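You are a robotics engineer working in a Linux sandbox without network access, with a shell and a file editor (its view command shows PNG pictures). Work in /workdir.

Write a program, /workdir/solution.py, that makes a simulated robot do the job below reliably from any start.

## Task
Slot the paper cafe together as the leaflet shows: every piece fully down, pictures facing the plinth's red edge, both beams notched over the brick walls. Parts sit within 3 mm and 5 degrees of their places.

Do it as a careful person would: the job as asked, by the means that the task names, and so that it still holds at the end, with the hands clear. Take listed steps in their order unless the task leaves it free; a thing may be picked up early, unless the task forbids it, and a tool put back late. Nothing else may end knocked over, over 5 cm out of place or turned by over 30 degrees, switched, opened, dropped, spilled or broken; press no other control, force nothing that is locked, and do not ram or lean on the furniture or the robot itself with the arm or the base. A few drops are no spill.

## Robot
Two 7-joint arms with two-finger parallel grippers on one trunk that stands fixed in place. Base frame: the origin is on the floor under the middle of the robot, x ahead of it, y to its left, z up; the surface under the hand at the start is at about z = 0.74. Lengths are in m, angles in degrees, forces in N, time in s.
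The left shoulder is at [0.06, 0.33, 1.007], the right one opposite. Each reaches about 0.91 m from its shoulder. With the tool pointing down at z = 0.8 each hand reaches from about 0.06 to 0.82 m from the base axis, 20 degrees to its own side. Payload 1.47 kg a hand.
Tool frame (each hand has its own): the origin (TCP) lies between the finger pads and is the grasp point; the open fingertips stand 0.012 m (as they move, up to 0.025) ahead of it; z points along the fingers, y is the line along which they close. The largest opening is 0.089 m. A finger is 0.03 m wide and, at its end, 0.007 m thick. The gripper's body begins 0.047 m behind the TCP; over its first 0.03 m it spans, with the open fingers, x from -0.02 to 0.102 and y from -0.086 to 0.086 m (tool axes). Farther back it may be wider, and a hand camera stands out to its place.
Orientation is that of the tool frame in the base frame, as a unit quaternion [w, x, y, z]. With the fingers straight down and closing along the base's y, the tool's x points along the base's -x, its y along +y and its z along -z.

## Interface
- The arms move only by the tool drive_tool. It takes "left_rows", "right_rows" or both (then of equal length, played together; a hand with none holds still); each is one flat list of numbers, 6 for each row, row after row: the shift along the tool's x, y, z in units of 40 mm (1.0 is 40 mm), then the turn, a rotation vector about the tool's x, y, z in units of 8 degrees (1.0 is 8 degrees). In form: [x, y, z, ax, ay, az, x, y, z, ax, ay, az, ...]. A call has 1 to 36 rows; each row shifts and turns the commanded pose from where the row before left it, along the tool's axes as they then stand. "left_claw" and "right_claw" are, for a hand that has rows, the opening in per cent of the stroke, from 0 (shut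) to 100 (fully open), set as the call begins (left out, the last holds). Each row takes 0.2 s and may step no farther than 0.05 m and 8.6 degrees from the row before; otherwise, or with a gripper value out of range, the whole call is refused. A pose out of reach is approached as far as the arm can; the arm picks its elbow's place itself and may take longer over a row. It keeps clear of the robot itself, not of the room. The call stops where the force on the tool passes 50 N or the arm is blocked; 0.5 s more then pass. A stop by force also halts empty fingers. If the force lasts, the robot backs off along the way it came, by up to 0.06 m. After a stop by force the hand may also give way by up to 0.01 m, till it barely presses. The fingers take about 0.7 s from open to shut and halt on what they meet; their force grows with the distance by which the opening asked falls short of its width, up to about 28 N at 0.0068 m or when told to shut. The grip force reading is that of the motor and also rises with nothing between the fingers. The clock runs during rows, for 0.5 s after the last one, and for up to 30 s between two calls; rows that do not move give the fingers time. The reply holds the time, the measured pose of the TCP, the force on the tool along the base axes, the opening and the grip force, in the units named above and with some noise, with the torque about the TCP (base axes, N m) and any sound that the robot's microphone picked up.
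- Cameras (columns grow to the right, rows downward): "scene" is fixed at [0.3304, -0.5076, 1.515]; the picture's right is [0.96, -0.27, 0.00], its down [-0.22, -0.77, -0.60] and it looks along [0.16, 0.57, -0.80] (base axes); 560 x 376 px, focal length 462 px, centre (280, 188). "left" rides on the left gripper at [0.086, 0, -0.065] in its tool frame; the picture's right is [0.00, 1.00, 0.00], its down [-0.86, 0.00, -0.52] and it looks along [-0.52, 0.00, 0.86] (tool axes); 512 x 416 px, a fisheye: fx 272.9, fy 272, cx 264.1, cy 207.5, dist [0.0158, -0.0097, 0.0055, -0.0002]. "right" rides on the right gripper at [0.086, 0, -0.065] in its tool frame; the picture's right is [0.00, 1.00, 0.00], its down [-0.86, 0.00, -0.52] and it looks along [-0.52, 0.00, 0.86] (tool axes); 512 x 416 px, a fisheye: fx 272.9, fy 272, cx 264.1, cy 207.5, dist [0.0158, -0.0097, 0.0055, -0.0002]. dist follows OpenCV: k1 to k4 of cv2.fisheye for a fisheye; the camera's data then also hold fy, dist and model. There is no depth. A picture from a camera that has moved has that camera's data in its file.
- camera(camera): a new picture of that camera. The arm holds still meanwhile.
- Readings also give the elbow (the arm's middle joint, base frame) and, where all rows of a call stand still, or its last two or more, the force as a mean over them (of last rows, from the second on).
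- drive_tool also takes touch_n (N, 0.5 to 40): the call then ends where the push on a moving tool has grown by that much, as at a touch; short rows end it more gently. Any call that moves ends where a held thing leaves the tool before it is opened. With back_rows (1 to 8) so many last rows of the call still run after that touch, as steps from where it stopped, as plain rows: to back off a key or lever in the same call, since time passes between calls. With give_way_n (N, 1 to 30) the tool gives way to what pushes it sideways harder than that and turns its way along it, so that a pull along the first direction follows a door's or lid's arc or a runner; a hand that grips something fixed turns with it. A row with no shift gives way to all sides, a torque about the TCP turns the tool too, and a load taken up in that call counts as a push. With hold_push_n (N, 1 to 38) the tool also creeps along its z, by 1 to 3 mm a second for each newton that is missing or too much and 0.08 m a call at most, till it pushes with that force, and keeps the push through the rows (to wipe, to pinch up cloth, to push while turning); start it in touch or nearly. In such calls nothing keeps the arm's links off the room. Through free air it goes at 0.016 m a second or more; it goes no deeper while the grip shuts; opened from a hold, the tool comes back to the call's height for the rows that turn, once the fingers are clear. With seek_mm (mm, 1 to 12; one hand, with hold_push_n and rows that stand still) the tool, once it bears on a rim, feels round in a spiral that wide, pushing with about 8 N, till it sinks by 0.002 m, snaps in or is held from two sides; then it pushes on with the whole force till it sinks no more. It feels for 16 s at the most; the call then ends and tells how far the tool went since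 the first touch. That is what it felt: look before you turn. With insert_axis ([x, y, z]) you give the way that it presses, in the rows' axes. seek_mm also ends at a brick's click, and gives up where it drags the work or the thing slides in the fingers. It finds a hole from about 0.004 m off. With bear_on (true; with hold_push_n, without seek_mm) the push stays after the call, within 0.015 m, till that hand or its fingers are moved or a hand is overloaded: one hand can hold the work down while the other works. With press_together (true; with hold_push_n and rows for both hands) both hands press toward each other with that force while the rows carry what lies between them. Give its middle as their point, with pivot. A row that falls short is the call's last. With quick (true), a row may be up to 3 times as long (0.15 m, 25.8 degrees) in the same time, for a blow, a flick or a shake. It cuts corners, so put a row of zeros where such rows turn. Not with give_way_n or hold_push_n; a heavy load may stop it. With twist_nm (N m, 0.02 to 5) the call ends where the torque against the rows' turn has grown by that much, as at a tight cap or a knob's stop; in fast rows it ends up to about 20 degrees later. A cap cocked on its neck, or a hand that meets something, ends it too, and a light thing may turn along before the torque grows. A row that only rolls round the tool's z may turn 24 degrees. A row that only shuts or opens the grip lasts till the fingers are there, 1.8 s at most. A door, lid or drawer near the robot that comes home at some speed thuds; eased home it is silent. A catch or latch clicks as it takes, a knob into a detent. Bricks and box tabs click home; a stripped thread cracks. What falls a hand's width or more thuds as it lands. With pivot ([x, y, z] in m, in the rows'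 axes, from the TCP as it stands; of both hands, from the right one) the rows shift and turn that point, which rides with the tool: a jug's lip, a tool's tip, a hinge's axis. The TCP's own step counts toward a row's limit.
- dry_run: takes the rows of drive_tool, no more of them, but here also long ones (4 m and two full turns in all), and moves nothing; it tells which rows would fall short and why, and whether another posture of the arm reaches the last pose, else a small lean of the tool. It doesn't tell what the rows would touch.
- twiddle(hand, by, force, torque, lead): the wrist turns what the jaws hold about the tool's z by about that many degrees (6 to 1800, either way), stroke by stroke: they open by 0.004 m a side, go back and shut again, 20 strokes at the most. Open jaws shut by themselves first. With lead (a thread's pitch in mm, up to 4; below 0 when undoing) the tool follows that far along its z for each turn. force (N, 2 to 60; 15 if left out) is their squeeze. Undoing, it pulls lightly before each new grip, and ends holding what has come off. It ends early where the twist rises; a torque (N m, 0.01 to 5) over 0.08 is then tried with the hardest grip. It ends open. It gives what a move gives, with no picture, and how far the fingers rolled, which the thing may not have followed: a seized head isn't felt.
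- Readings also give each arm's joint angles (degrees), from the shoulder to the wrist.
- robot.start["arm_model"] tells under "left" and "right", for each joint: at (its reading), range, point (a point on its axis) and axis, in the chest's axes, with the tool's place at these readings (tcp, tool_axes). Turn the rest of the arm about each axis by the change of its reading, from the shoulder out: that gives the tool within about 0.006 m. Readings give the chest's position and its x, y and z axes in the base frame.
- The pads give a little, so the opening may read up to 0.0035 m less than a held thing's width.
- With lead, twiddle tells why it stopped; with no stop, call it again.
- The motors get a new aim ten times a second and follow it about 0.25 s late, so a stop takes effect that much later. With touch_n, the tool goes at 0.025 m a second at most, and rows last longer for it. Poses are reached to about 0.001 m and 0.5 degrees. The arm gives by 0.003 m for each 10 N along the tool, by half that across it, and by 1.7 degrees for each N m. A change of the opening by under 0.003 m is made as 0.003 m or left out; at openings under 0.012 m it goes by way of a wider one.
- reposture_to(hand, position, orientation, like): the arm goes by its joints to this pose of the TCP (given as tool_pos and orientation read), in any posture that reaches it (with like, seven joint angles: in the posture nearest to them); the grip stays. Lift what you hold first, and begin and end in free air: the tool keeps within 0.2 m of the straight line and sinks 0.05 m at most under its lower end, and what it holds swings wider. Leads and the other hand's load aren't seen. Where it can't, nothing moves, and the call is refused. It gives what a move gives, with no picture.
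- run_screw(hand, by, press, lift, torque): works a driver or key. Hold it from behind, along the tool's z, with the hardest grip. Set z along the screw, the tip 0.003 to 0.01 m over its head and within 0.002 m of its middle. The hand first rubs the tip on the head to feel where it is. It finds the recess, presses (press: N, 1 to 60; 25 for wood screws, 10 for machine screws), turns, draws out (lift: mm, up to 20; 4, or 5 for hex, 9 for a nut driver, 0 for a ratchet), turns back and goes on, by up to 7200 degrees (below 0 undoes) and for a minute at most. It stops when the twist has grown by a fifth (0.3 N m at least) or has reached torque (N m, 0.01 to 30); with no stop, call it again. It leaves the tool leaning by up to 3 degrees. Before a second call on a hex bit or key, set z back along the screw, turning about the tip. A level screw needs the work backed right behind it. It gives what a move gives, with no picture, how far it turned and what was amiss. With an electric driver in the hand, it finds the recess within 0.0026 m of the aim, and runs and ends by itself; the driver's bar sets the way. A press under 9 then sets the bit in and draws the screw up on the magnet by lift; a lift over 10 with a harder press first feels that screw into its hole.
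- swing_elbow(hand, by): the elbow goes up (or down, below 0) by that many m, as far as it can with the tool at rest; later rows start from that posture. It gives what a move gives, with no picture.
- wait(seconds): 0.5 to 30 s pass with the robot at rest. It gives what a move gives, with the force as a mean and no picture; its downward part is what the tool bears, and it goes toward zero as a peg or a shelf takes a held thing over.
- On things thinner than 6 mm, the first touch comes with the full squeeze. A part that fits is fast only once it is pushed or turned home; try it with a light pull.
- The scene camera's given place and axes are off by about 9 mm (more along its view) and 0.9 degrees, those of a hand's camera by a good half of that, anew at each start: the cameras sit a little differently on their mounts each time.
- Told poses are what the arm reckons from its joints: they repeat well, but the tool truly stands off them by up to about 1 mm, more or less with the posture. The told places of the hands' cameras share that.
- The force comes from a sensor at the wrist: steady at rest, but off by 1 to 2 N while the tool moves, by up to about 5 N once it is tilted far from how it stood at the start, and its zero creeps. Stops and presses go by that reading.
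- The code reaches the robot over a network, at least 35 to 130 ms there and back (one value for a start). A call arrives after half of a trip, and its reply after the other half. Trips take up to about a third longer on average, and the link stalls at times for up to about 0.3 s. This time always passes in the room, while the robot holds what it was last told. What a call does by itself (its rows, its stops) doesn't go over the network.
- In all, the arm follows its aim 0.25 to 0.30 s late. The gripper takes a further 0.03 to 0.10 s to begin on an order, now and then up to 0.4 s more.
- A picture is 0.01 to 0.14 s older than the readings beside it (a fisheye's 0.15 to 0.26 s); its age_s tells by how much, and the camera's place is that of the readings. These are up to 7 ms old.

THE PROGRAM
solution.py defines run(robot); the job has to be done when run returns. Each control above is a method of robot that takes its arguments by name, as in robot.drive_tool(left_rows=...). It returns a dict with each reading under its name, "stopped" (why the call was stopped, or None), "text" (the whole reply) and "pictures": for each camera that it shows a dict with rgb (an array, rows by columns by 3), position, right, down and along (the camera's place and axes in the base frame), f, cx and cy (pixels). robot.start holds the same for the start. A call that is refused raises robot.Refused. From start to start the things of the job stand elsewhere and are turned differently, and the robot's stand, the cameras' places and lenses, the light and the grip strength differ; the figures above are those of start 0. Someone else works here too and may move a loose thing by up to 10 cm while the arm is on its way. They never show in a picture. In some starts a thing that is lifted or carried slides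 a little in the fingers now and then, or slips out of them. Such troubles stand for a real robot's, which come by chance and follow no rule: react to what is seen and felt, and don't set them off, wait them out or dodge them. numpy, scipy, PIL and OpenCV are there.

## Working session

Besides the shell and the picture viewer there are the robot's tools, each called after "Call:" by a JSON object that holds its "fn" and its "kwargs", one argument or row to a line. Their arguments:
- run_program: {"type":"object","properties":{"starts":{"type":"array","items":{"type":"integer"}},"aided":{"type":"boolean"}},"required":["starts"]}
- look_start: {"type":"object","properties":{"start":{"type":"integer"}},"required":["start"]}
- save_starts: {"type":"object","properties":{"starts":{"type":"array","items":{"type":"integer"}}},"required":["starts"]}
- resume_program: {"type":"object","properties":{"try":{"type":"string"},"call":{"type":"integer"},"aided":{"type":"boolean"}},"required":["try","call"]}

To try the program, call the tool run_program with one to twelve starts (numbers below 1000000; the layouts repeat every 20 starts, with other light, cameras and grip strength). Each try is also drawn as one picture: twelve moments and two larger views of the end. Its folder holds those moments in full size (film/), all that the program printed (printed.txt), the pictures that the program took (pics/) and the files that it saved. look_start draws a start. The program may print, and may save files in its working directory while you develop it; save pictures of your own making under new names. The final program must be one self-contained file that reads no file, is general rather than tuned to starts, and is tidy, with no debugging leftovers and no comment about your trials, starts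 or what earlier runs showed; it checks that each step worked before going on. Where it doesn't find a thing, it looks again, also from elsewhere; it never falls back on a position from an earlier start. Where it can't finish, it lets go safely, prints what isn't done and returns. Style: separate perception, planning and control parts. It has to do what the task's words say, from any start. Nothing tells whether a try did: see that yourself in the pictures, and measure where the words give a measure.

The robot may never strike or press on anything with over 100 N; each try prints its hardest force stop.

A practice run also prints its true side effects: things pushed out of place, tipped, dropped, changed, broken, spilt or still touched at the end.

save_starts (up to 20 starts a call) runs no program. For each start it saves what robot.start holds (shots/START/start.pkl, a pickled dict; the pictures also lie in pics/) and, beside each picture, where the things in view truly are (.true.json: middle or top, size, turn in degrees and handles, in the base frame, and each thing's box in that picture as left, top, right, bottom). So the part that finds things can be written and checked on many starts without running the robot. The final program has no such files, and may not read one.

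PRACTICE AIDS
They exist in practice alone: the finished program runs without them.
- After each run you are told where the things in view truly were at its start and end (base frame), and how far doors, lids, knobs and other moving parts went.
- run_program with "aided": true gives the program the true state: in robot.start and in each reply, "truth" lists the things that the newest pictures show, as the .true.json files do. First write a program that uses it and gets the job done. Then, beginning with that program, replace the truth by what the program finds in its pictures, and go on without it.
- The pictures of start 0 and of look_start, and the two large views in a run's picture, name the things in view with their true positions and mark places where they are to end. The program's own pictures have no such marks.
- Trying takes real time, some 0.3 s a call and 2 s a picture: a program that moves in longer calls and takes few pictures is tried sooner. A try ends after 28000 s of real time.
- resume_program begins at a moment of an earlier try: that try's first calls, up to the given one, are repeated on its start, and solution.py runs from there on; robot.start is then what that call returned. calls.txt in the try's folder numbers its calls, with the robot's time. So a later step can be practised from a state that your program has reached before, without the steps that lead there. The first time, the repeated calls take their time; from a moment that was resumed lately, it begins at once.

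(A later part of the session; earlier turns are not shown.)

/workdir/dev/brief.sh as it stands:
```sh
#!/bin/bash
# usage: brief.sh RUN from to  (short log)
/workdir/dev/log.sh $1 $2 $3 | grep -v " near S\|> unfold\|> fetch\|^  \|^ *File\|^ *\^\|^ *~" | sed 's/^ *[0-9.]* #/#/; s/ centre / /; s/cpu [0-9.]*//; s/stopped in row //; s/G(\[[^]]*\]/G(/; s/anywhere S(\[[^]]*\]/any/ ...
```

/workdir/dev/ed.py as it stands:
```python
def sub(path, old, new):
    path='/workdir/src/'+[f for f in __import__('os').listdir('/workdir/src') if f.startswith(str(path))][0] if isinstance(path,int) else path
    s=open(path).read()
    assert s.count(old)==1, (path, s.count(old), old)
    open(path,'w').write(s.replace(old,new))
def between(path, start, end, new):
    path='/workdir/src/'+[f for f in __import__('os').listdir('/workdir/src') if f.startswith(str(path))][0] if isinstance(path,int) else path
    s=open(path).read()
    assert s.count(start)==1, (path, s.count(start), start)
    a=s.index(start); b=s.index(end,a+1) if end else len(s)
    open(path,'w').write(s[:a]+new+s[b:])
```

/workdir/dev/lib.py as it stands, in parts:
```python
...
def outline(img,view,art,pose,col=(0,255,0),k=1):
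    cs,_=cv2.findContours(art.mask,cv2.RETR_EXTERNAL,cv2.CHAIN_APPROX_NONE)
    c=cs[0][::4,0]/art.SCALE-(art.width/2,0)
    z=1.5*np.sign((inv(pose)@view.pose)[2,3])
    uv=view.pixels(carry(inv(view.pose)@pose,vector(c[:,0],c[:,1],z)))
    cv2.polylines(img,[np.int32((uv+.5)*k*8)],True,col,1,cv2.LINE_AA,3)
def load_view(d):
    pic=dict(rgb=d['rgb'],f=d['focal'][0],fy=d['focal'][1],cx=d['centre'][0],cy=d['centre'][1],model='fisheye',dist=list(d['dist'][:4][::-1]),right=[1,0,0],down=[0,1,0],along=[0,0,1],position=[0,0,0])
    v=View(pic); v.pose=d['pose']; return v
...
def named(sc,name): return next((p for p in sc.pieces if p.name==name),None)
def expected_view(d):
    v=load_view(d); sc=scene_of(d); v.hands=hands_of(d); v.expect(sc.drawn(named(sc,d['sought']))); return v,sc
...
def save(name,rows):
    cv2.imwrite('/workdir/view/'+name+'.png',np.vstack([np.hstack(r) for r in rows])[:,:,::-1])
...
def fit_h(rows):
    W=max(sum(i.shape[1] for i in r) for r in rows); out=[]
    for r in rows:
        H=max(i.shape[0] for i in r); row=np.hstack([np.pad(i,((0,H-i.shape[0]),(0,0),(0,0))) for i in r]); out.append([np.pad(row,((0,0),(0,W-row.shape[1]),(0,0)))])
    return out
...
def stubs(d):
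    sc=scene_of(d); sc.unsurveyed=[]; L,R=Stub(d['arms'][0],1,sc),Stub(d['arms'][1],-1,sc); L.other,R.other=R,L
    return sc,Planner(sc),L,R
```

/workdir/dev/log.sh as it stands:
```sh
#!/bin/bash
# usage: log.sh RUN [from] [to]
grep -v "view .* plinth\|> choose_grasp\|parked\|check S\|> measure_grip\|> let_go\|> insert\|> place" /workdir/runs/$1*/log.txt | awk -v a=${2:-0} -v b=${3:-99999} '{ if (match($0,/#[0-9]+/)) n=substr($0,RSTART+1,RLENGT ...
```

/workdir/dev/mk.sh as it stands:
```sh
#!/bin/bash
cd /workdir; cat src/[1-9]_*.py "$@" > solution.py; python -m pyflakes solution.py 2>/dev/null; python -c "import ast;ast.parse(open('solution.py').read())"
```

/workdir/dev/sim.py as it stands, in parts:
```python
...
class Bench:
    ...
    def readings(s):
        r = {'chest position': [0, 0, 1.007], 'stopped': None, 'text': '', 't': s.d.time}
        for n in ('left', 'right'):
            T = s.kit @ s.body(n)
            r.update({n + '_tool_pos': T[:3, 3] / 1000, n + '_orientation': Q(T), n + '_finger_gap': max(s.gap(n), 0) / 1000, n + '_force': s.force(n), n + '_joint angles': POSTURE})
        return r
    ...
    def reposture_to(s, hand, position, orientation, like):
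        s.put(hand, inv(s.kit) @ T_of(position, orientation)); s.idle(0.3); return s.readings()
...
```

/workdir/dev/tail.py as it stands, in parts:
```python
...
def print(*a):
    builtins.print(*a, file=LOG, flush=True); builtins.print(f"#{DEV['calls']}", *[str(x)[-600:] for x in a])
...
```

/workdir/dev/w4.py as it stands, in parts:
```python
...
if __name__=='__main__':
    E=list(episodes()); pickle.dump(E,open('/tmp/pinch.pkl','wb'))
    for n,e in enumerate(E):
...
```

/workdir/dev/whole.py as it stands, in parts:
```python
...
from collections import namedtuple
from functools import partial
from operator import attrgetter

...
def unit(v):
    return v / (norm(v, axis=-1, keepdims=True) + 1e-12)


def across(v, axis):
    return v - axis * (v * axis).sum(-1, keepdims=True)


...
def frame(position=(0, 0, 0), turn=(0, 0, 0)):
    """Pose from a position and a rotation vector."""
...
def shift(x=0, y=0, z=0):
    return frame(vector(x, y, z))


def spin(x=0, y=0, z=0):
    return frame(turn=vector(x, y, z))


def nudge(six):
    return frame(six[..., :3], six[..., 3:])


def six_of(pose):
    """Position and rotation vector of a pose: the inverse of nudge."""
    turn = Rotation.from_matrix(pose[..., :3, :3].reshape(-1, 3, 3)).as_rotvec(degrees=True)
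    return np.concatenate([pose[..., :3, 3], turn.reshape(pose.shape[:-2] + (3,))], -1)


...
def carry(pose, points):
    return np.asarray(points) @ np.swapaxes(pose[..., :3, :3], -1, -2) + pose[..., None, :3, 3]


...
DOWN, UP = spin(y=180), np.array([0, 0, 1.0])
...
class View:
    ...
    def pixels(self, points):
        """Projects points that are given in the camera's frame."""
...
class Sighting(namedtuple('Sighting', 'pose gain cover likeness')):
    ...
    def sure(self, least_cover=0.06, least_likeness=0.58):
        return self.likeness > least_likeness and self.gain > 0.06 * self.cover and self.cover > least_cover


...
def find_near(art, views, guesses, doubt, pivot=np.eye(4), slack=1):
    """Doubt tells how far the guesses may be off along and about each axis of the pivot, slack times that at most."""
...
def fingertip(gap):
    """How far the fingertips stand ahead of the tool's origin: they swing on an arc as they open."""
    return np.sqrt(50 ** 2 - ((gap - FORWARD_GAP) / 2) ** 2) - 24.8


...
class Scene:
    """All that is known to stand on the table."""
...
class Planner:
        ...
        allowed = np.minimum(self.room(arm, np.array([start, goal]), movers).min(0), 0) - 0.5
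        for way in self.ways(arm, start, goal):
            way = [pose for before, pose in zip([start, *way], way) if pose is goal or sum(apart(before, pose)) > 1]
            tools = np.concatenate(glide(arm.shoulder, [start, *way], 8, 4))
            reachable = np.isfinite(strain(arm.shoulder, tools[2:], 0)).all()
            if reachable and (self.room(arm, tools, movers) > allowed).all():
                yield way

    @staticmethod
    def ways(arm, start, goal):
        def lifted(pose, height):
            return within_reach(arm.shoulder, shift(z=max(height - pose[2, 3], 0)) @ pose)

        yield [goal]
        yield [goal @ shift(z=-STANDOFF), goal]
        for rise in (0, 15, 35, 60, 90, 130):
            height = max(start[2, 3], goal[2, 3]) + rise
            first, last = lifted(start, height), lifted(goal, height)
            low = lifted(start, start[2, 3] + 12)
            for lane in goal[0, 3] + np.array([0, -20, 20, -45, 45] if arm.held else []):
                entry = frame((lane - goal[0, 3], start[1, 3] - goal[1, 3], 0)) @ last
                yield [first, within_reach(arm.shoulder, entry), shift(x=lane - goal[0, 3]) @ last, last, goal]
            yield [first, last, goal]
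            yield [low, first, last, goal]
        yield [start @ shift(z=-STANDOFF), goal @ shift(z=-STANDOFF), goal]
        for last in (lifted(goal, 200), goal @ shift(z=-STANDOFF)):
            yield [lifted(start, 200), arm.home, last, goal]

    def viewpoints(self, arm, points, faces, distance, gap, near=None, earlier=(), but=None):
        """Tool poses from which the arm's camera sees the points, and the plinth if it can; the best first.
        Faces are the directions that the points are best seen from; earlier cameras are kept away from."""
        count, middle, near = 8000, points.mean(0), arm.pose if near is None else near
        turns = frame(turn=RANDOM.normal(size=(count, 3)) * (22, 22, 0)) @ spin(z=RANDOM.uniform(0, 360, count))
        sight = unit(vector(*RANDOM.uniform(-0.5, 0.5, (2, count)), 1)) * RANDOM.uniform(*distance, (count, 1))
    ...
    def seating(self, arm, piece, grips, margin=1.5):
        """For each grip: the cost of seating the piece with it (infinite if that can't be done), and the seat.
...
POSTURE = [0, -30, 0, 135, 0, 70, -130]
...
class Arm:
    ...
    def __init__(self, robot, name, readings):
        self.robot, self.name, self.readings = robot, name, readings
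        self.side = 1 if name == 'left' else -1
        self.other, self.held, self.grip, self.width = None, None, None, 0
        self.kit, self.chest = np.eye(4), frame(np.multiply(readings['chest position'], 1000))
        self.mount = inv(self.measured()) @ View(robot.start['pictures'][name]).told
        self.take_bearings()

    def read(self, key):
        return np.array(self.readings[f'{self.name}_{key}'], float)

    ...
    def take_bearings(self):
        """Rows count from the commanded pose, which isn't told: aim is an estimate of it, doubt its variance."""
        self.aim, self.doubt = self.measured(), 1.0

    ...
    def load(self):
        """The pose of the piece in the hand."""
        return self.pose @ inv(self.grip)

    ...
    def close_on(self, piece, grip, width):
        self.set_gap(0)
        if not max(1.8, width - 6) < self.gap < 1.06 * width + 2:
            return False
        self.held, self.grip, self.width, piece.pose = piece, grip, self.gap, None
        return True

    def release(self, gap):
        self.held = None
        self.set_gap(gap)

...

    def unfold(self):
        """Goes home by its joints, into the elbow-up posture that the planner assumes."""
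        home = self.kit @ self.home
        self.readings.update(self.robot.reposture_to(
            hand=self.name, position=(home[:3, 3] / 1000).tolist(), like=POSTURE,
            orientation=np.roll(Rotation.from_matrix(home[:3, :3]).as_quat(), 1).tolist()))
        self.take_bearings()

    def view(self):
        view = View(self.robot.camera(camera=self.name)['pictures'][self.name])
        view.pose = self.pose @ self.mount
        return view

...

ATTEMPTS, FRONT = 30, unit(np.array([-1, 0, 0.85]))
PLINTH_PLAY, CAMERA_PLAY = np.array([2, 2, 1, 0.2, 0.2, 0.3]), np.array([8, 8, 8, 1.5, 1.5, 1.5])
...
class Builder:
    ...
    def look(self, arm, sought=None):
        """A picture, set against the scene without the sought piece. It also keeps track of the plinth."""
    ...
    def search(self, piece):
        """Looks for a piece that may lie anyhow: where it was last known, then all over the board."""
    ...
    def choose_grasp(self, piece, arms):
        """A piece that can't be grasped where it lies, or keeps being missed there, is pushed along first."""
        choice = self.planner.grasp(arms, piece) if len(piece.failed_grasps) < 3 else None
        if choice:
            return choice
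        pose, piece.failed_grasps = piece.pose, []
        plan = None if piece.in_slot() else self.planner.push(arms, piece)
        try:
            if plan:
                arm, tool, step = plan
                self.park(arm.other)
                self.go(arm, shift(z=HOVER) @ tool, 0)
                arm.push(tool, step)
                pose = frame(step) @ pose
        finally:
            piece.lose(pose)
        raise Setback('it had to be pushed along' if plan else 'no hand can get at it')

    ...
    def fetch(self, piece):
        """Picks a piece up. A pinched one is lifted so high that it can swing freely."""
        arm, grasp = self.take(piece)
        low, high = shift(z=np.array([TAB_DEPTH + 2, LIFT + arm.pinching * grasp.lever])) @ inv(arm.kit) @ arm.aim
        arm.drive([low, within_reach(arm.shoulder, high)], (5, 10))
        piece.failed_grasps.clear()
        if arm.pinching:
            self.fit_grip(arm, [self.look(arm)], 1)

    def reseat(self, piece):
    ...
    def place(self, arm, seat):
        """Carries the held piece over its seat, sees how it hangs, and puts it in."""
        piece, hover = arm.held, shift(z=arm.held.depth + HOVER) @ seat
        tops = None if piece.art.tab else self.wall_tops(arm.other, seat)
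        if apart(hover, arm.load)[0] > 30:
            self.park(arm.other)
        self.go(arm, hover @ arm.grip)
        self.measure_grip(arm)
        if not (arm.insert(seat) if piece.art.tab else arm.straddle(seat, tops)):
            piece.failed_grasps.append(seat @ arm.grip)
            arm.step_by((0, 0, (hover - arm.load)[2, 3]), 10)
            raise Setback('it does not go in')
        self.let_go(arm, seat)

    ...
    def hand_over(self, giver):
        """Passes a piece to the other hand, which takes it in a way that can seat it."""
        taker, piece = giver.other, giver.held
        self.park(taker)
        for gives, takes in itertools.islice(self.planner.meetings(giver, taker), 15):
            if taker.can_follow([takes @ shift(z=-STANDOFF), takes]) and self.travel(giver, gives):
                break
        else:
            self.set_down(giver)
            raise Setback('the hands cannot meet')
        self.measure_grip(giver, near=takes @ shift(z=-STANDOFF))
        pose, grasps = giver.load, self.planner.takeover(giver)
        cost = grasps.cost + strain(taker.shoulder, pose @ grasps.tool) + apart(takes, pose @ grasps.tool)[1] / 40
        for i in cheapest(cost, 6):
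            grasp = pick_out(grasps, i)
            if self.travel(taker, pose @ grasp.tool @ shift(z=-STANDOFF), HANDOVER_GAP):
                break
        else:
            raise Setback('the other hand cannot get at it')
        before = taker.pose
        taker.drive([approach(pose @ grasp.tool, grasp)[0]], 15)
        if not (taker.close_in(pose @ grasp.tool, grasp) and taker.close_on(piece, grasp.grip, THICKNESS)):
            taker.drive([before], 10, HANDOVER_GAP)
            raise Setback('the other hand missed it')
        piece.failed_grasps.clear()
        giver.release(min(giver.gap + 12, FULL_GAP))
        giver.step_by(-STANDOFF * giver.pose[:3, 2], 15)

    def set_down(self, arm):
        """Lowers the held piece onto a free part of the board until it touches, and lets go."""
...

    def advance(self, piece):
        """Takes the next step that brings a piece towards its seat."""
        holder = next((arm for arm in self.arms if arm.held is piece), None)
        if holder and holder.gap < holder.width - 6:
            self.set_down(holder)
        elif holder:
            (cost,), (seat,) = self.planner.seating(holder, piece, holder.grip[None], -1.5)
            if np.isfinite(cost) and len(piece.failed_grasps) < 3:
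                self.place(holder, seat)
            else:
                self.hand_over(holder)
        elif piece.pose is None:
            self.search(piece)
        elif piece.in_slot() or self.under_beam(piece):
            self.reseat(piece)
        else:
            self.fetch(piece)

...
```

```bash
cd /workdir/dev; cat > w5.py <<'EOF'
from lib import *
import os,re
E=pickle.load(open('/tmp/pinch.pkl','rb')); tiles=[]
for n,e in enumerate(E):
    i=e['key'][0]; g0=e['views'][0]['arms'][i]['grip']; gap=e['views'][0]['arms'][i]['gap']
    xs=[d for d in e['views'] if d['arm'][0]!='lr'[i]]
    if not xs: continue
    f=f"/workdir/runs/{e['run']}/log.txt"; f=f if os.path.exists(f) else f.replace('log','printed')
    L=open(f).read().splitlines(); g=None
    for k,l in enumerate(L):
        m=re.search(r'#(\d+) +grip \[(.*)\]',l)
        if m and int(m.group(1))>=xs[0]['call']: g=nudge(np.array(m.group(2).split(),float)); call=int(m.group(1)); nxt=[x for x in L[k+1:k+40] if ': the' in x[:40] or ': it' in x[:40] or '> place' in x]; break
    pads=shift(z=fingertip(gap)-5); rel=six_of(inv(pads)@inv(g)@g0@pads)
    print(n,e['run'],e['key'][1],'up' if g0[2,2]<0 else 'down',call,np.round(rel),nxt[0][-45:] if nxt else '')
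    d=[d for d in xs if d['call']<=call][-1]; v=load_view(d); p=named(Scene(),e['key'][1]); a=d['arms'][i]
    im=cv2.resize(np.uint8(v.rgb),None,fx=2,fy=2,interpolation=cv2.INTER_CUBIC); im=np.uint8(255*(im/255.)**0.7)
    outline(im,v,p.art,a['pose']@inv(g0),(255,255,0),k=2); outline(im,v,p.art,a['pose']@inv(g),k=2)
    c=np.int32(v.pixels(carry(inv(v.pose)@a['pose']@inv(g0)@p.art.centre,[[0,0,0]]))[0]*2); im=np.ascontiguousarray(np.pad(im,((300,300),(300,300),(0,0)))[c[1]+160:c[1]+440,c[0]+160:c[0]+440])
    cv2.putText(im,f"{n}",(5,20),0,.6,(255,0,255),2); tiles.append(im)
save('a',fit_h([tiles[i:i+6] for i in range(0,len(tiles),6)]))
EOF
python w5.py
```

```text
0 025_start24 round table down 290 [-1.  0. -0. -0. -2.  0.]  561.0 #297  > place  right
2 030_start34 counter up 190 [-1.  1. -7. -2. -4. -1.]  358.5 #197  > place  right
3 030_start35 round table down 402 [-1.  1.  2.  3. -1.  3.] und table: the left fingers brushed something
4 030_start35 round table down 448 [-3.  0.  2.  4. -3. -1.] 1002.6 #455  > place  left
5 030_start37 pot plant up 170 [-2.  0. -3.  1.  2.  2.]  296.8 #177  > place  right
6 033_start46 counter up 196 [-0.  2. -6.  7. -0. -3.] counter: the left arm fell short of its goal
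7 033_start46 counter up 241 [ 5.  1. -1.  0. -1. -0.]  481.0 #248  > place  left
8 033_start46 red chair down 373 [-2. -0.  3. -3. -4.  1.]  789.8 #381  > place  left
9 033_start46 flower box down 445 [-5.  3.  1. -3. -0. -1.]  948.1 #452  > place  left
10 033_start47 counter up 211 [ 3.  0. -5. -0. -5. -0.]  432.5 #219  > place  right
11 033_start47 bunting beam down 511 [-2.  0.  1.  5. -1.  0.] 1101.9 #518  > place  left
13 033_start48 dresser down 171 [ -2.  -0.   6.   1. -14.  -2.]  335.9 #178  > place  left
14 033_start48 pot plant down 242 [-1.  1.  1.  1. -1.  0.] ot plant: the right fingers brushed something
15 033_start48 pot plant up 334 [-1.  1. -1. -0.  1.  0.]  717.2 #341  > place  left
18 033_start48 blue chair up 491 [-0. -0. -3. -1. -1.  0.] 1041.5 #498  > place  right
19 033_start48 red chair down 610 [-1. -0.  2. -5. -5. -2.] 1321.1 #618  > place  left
20 033_start48 flower box up 682 [-0.  1. -3. -0. -1. -1.] 1481.1 #690  > place  left
21 033_start52 left brick wall up 420 [-0.  0. -2.  0. -1.  1.]  808.9 #427  > place  right
23 033_start59 blue chair down 273 [ -2. -11.  -2. -13. -59.  -5.] blue chair: the other hand missed it
24 033_start59 blue chair down 433 [ -7.  -4.  26.   5. -74.  23.] blue chair: the other hand missed it
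26 033_start61 blue chair up 463 [-0.  0. -0. -2. -0.  1.] blue chair: the other hand cannot get at it
```

View /workdir/view/a.png

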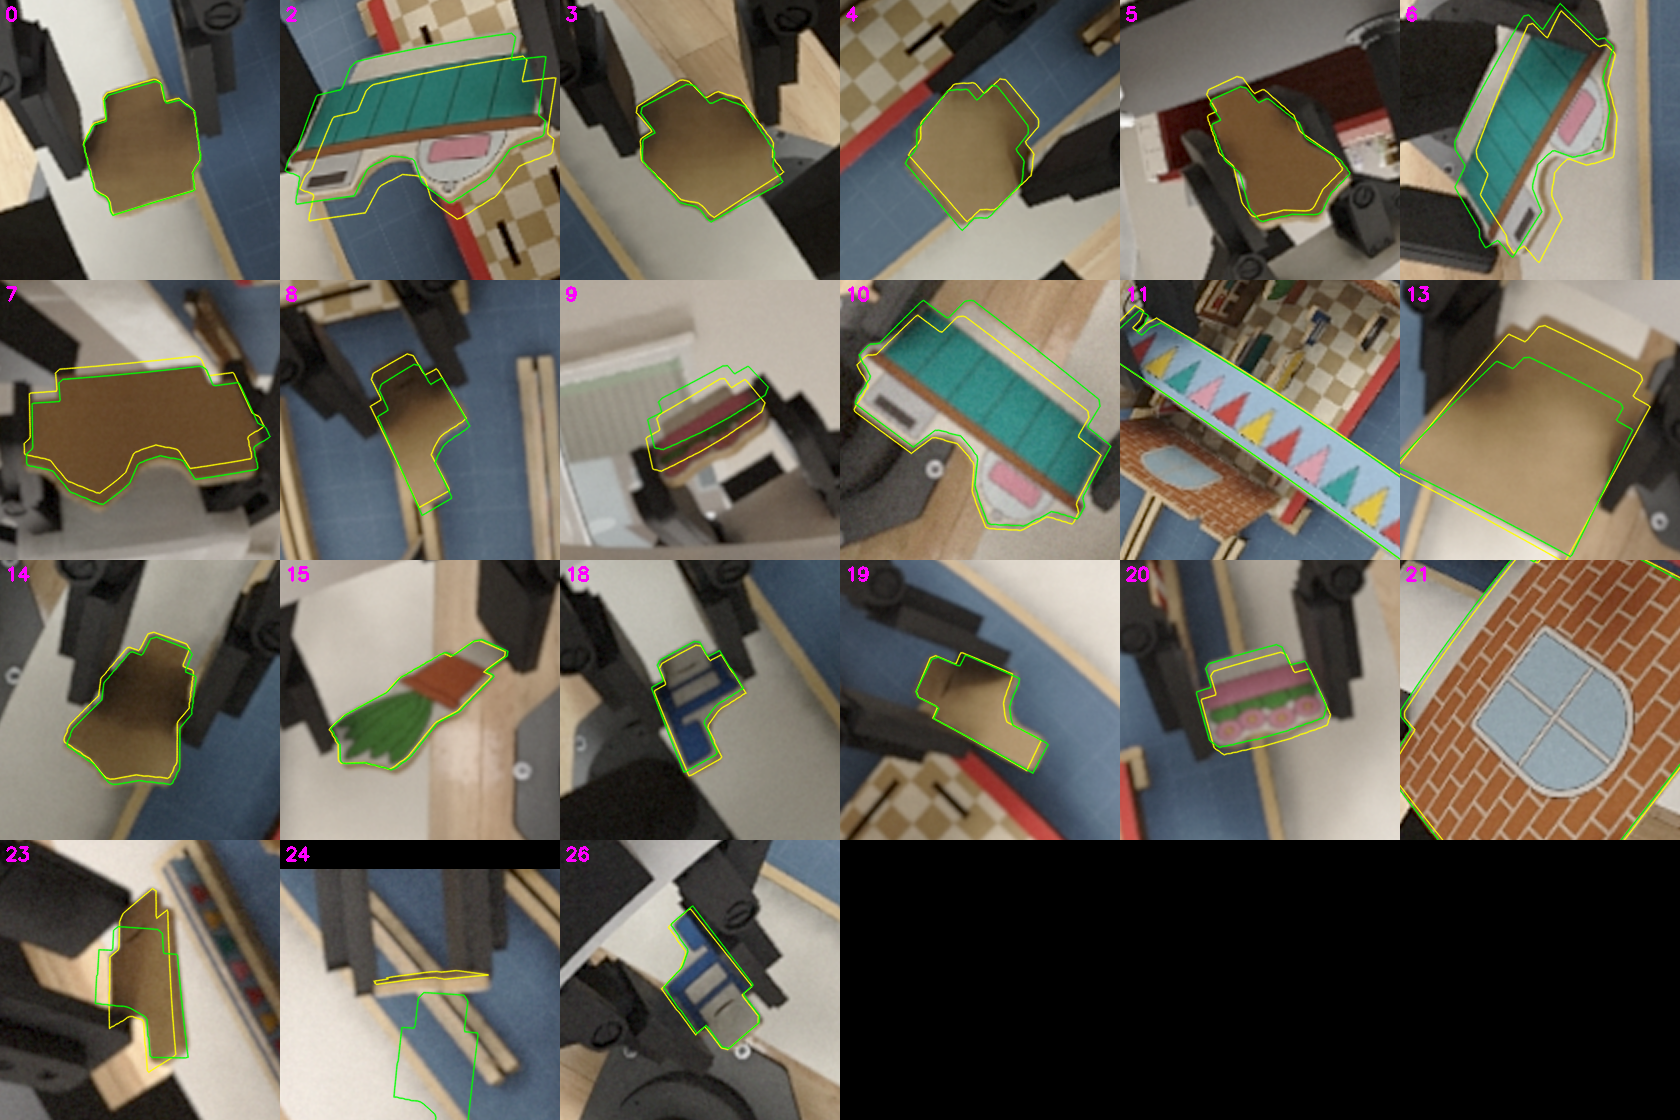

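```bash
cd /workdir; dev/brief.sh 033_start61 181 432 | grep -v "parked\|view \| any \|> search\|> feel\|> scoop" | sed 's/\(\.[0-9]\)[0-9]*/\1/g' | head -70; dev/brief.sh 033_start61 699 830 | grep -v "parked\|view \| any \|> search\|> feel\|> scoop" | sed 's/\(\.[0-9]\)[0-9]*/\1/g' | head -30
```

```text
#181  right stop: - F [-0.4 0.4 -0.4] gap 0.0 
blue chair: dropped on purpose
#202 = blue chair [-17.7 122.3 -14.4] yaw -20.6 tilt 89.8 TRUE 
#202 < choose_grasp (left, G( gap 22.5 w 10.5 bite 2.6 pitch 0.0)) 
#205  left stop: touch@7 F [-0.6 0.6 0.4] gap 22.4 
#205 < feel_down False 
blue chair: the fingers missed it
#207 > rise left
#229 = blue chair [-17.6 122.3 -14.3] yaw -20.9 tilt 90.1 TRUE 
#229 < choose_grasp (left, G( gap 22.5 w 10.5 bite 1.2 pitch 0.0)) 
#232  left stop: touch@12 F [-0.2 0.9 -0.4] gap 22.8 
#232 < feel_down True 
#233  left stop: - F [ 0.4 1 -0.7] gap 0.0 
blue chair: the fingers missed it
#235 > rise left
#256 = blue chair [-17.7 122.2 -14.4] yaw -20.7 tilt 89.7 TRUE 
#256 < choose_grasp (left, G( gap 22.5 w 10.5 bite 2.0 pitch 0.0)) 
#259  left stop: touch@13 F [-0.1 0.8 -0.9] gap 22.8 
#259 < feel_down True 
#260  left stop: - F [0.8 0.9 0.7] gap 0.0 
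blue chair: the fingers missed it
#262 > rise left
#284 = blue chair [-15.1 120.4 -14.5] yaw -19.9 tilt 89.9 TRUE 
#286  left stop: - F [ 0.4 0.7 -1] gap 0.0 
#286 push [-50.4 109.8 8.7 178 26.4 -0] [12.8 3.9 0]
#287  left stop: touch@12 F [ 0.2 0.7 -0.8] gap 0.0 
#289  left stop: touch@5 F [ 0.1 0.7 -0.8] gap 0.0 
#290 pushed [-45.7 111.2 40.7 178 26.6 -0]
blue chair: it had to be pushed along
#290 > rise left
#311 = blue chair [-12.7 121.2 -14.4] yaw -19.3 tilt 89.9 TRUE 
#311 < choose_grasp (left, G( gap 30.0 w 25.0 bite 2.8 pitch 0.0)) 
#314  left stop: touch@12 F [ 0.1 1 -0.6] gap 29.6 
#314 < feel_down True 
#315  left stop: - F [ 0 0.9 -1.2] gap 0.0 
blue chair: the fingers missed it
#317 > rise left
#338 = blue chair [-12.4 121 -14.4] yaw -19.4 tilt 89.9 TRUE 
#338 < choose_grasp (left, G( gap 30.0 w 25.0 bite 2.5 pitch 0.0)) 
#341  left stop: touch@11 F [ 0 0.8 -0.9] gap 29.6 
#341 < feel_down True 
#342  left stop: - F [ 0.1 0.9 -1.5] gap 0.0 
blue chair: the fingers missed it
#344 > rise left
#366 = blue chair [-11.6 120.9 -14.4] yaw -19.7 tilt 89.7 TRUE 
#366 < choose_grasp (left, G( gap 30.0 w 25.0 bite 2.5 pitch 0.0)) 
#369  left stop: touch@11 F [ 0.3 0.8 -0.9] gap 29.6 
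#369 < feel_down True 
#370  left stop: - F [ 0.4 1 -0.4] gap 0.0 
blue chair: the fingers missed it
#372 > rise left
#394 = blue chair [ -7.7 120.3 -14.4] yaw -20.5 tilt 90.1 TRUE 
#396  left stop: - F [ 0.4 0.7 -1.6] gap 0.0 
#396 push [-42.6 108.2 8.8 -23.3 178.5 0] [9.2 2.4 0]
#397  left stop: touch@12 F [ 0.4 1 -1.1] gap 0.0 
#399  left stop: - F [ 0.6 1 -1.3] gap 0.0 
#400 pushed [ -33.2 111.4 41.2 23.6 -178.3 0.2]
blue chair: it had to be pushed along
#419 = blue chair [ -0.4 122.6 -14.6] yaw -18.4 tilt 89.8 TRUE 
#419 < choose_grasp (left, G( gap 30.0 w 25.0 bite 1.9 pitch 0.0)) 
#422  left stop: touch@12 F [ 0.4 0.5 -1.3] gap 29.6 
#422 < feel_down True 
#423  left stop: - F [ 0.5 0.8 -1.2] gap 23.9 
#425 > hand_over left
#426 dry: right hand would fall short: row 6 (row 6: the arm would meet the other arm; short by 0.0 m and 0.0 degrees; no clear postu
#429  left stop: 17 (left hand): the held thing left the tool; the comma F [ 0.3 1 -2.1] gap 0.0 [-147.1 69.6 154.6 -83.7 -44.5 10.6] 
blue chair: it slipped out of the fingers
#699  right stop: - F [ 0 0.2 -0.6] gap 0.0 
striped wall: dropped on purpose
#718 = striped wall [140.1 -0.3 -5.6] yaw -90.7 tilt 110.8 TRUE 
#718 < choose_grasp (left, G( gap 30.0 w 3.0 bite 13.0 pitch -38.0)) 
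#725  left stop: - F [ 0.3 0.5 -2.8] gap 30.0 
#726  left stop: - F [ 0.2 0.9 -2.7] gap 30.0 
#727  left stop: - F [ 0.2 0.8 -2.5] gap 0.0 
#727 < scoop_up False 
striped wall: the fingers missed it
#729 > rise left
#749 = striped wall [157 -9.4 -10] yaw -91.6 tilt 105.4 TRUE 
#749 < choose_grasp (right, G( gap 26.0 w 3.0 bite 9.0 pitch 48.0)) 
#752  right stop: - F [-0.4 0.7 -0.8] gap 25.6 
#753  right stop: - F [-0.1 1 -1] gap 25.6 
#754  right stop: - F [ 0 1.1 -0.8] gap 0.0 
#754 < scoop_up False 
striped wall: the fingers missed it
#756 > rise right
#760 SHORT right [ 2.5 -0.5 2.9 0.4 0.2 -0.2] goal [ 63 -34.5 176.3 75.6 135.8 -16.2] [ 25 26 4 90 -31 65 -79] t: 1789.9 left_tool_pos:
#779 = striped wall [173.4 -4.4 -12.6] yaw -90.8 tilt 102.9 TRUE 
#781  right stop: - F [-0.2 1 -0.7] gap 0.0 
#781 push [223.3 -76 -2.4 134.5 48 16.8] [-31.4 38.5 0]
#782  right stop: touch@12 F [-0.3 1 0.1] gap 0.0 
#784  right stop: touch@15 F [-1 1.6 2] gap 0.0 
#785 pushed [199.1 -46.5 29.7 134.6 48 16.6]
striped wall: it had to be pushed along
#785 > rise right
#806 = striped wall [153.3 19.9 -9.5] yaw -90.9 tilt 106.5 TRUE 
#806 < choose_grasp (left, G( gap 34.0 w 3.0 bite 13.0 pitch -48.0)) 
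#811  left stop: - F [ 0.6 0.9 -2.1] gap 34.0 
```

```bash
cd /workdir/dev; cat > p_.py <<'EOF'
from ed import *
between(6, '''    @staticmethod
    def fit_grip(''', '''    @staticmethod
    def check(''', '''    @staticmethod
    def fit_grip(arm, views, widened):
        """A piece that is held by its faces can slide down. One that is pinched by its edges can shift any way
        and, which is considered only in a widened search, swing."""
        pads = arm.grip @ shift(z=fingertip(arm.width) - 5)
        pads[2, 3] = 0
        if arm.pinching:
            swings = np.arange(0, 360 if widened > 1 else 1, 20)
            guesses, doubt, slack = arm.load @ pads @ spin(y=swings) @ inv(pads), (6, 6, 5, 6, 6, 6), 2
        else:
            slides = np.arange(0, 30, 4)[:, None] * across(-UP, arm.load[:3, 2])
            guesses, doubt, slack = frame(slides) @ arm.load, (4, 4, 0, 0, 0, 6), 4
        found = find_near(arm.held.art, views, guesses, widened * np.array(doubt), frame(pads[:3, 3]), slack)
        if sure := found.sure(0.05, max(0.6 - 0.07 * len(views), 0.39)):
            arm.grip = inv(found.pose) @ arm.pose
        return sure

''')
sub(6, '''        """Picks a piece up. A pinched one is lifted so high that it can swing freely."""''',
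       '''        """Picks a piece up. A pinched one is lifted so high that it hangs free even if it swings."""''')
sub(6, '''        piece.failed_grasps.clear()
        if arm.pinching:
            self.fit_grip(arm, [self.look(arm)], 1)
''', '''        piece.failed_grasps.clear()
''')
sub(6, '''            piece.failed_grasps.append(seat @ arm.grip)
''', '')
sub(6, '''        piece.failed_grasps.clear()
        giver.release(''', '''        giver.release(''')
between(6, '''    def advance(self, piece):''', '''        elif piece.pose is None:
            self.search(piece)''', '''    def use_hold(self, arm):
        """Seats the piece in a hand. If this hold can't do that, it is handed over; failing that, it is laid down."""
        (cost,), (seat,) = self.planner.seating(arm, arm.held, arm.grip[None], -1.5)
        seatings, arm.tries = TRIES * np.isfinite(cost), arm.tries + 1
        if arm.gap < arm.width - 6 or arm.tries > seatings + TRIES:
            self.set_down(arm)
        elif arm.tries > seatings:
            self.hand_over(arm)
        else:
            self.place(arm, seat)

    def advance(self, piece):
        """Takes the next step that brings a piece towards its seat."""
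        if holder := next((arm for arm in self.arms if arm.held is piece), None):
            self.use_hold(holder)
''')
sub(6, 'ATTEMPTS, FRONT = 30, unit(np.array([-1, 0, 0.85]))', '''ATTEMPTS, TRIES = 45, 3  # steps in all for one piece; tries of one kind from one place or with one hold
FRONT = unit(np.array([-1, 0, 0.85]))''')
sub(6, 'if len(piece.failed_grasps) < 3 else None', 'if len(piece.failed_grasps) < TRIES else None')
sub(5, '''self.other, self.held, self.grip, self.width = None, None, None, 0''', '''self.other, self.held, self.grip, self.width, self.tries = None, None, None, 0, 0''')
sub(5, '''self.held, self.grip, self.width, piece.pose = piece, grip, self.gap, None''', '''self.held, self.grip, self.width, self.tries, piece.pose = piece, grip, self.gap, 0, None''')
between(5, '''    def unfold(self):''', '''    def view(self):''', '''    def unfold(self):
        """Goes home by its joints, into the elbow-up posture that the planner assumes, if the robot finds a way."""
        home = self.kit @ self.home
        with suppress(self.robot.Refused):
            self.readings.update(self.robot.reposture_to(
                hand=self.name, position=(home[:3, 3] / 1000).tolist(), like=POSTURE,
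                orientation=np.roll(Rotation.from_matrix(home[:3, :3]).as_quat(), 1).tolist()))
            self.take_bearings()

''')
sub(1, '''from functools import partial
''', '''from contextlib import suppress
from functools import partial
''')
EOF
python p_.py; ./mk.sh; awk 'length>120 {print FILENAME": "FNR": "length}' ../src/*.py
cat > w6.py <<'EOF'
from lib import *
from multiprocessing import Pool
E=pickle.load(open('/tmp/pinch.pkl','rb'))
def job(n):
    e=E[n]; i=e['key'][0]; g0=e['views'][0]['arms'][i]['grip']; gap=e['views'][0]['arms'][i]['gap']; out=[]
    for k,d in enumerate(e['views']):
        if d['arm'][0]=='lr'[i] or k==0 or e['views'][k-1]['arm'][0]!='lr'[i]: continue
        sc,P,*arms=stubs(d); arm=arms[i]; arm.grip=g0; arm.pinching=True
        vs=[expected_view(e['views'][k-1])[0],expected_view(d)[0]]
        ok=Builder.fit_grip(arm,vs,1); pads=shift(z=fingertip(gap)-5)
        out.append(f"{n} {e['key'][1]} {d['call']} {ok} {np.round(six_of(inv(pads)@inv(arm.grip)@g0@pads))}")
    return out[:4]
for o in Pool(4).map(job,range(len(E))):
    for l in o: print(l)
EOF
OMP_NUM_THREADS=1 OPENBLAS_NUM_THREADS=1 python w6.py
```

```text
0 round table 290 True [-1. -0. -0. -2. -2.  0.]
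2 counter 190 True [-1.  0. -7. -1. -5.  0.]
3 round table 402 True [-0.  1.  1. -1.  1.  2.]
4 round table 448 True [-2.  1.  2.  4. -2. -0.]
5 pot plant 170 True [-1.  0. -3.  1.  2.  2.]
6 counter 193 True [-0.  3. -5.  4.  2.  0.]
7 counter 241 True [ 5.  0. -1. -0. -1. -0.]
8 red chair 373 True [-1.  0.  2. -0. -2.  0.]
9 flower box 445 True [ 0. -1. -4.  0.  4. -2.]
10 counter 211 True [ 4.  1. -5. -0. -5.  0.]
11 bunting beam 511 True [-2.  0.  1.  4. -1.  0.]
13 dresser 171 True [ -2.  -1.   4.   0. -12.  -2.]
14 pot plant 242 True [-1.  2.  1.  3. -1.  0.]
15 pot plant 334 True [-0.  1. -1.  0.  1. -0.]
18 blue chair 491 True [-0.  0. -3. -1. -1.  0.]
19 red chair 610 True [-3.  3.  7.  1.  5. -5.]
20 flower box 682 True [ 0.  1. -4.  1.  0.  1.]
21 left brick wall 420 True [-0.  0. -2.  0. -1.  1.]
23 blue chair 270 True [ -6.  -2.   5.   1. -12.   0.]
23 blue chair 290 True [  1.   0.  -5.  -1. -12.  -2.]
23 blue chair 306 True [-0. -2. -0. -1. -5. -1.]
23 blue chair 322 True [ 1. -0. -0. -2. -2. -2.]
24 blue chair 433 True [-5.  1.  7. -3. -7. -1.]
24 blue chair 452 True [-8.  1. 10. -6. -7. -2.]
24 blue chair 468 True [-7. -4. 10. -4. -2.  9.]
24 blue chair 484 True [-2.  2. -0.  9. -9. -2.]
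26 blue chair 463 True [-0.  1. -0. -2. -1.  1.]
26 blue chair 472 True [-0.  0. -0. -1. -0.  1.]
```

```bash
cd /workdir; ls; wc -l solution.py src/*; cat dev/mk.sh; ls dev | head -100
```

```text
dev
pics
runs
shots
solution.py
src
start0
view
  2080 solution.py
   135 src/1_geometry.py
   245 src/2_kit.py
   389 src/3_perception.py
   519 src/4_planning.py
   255 src/5_control.py
   537 src/6_job.py
  4160 total
#!/bin/bash
cd /workdir; cat src/[1-9]_*.py "$@" > solution.py; python -m pyflakes solution.py 2>/dev/null; python -c "import ast;ast.parse(open('solution.py').read())"
a1.py
a2.py
b1.py
b2.py
base.py
brief.sh
cal.py
drop1.py
e1.py
e2.py
e3.py
e4.py
e5.py
e6.py
ed.py
ex1.py
ex2.py
ex3.py
ex4.py
ex5.py
final_031.py
g1.py
g2.py
g3.py
g4.py
g5.py
g6.py
g7.py
k1.py
lib.py
log.sh
mk.sh
p1.py
p2.py
p3.py
p4.py
p5.py
p_.py
proto.py
q1.py
resume.py
s0.py
s1.py
sim.log
sim.py
stat1.py
stat2.py
sv.py
t1.py
t2.py
t3.py
t4.py
t5.py
t6.py
t7.py
t8.py
t9.py
tail.py
u1.py
v1.py
v2.py
v3.py
v4.py
v5.py
w1.py
w2.py
w3.py
w4.py
w5.py
w6.py
whole.py
x_cfg.py
x_drop.py
x_limit.py
x_probe.py
x_release.py
x_resume.py
```

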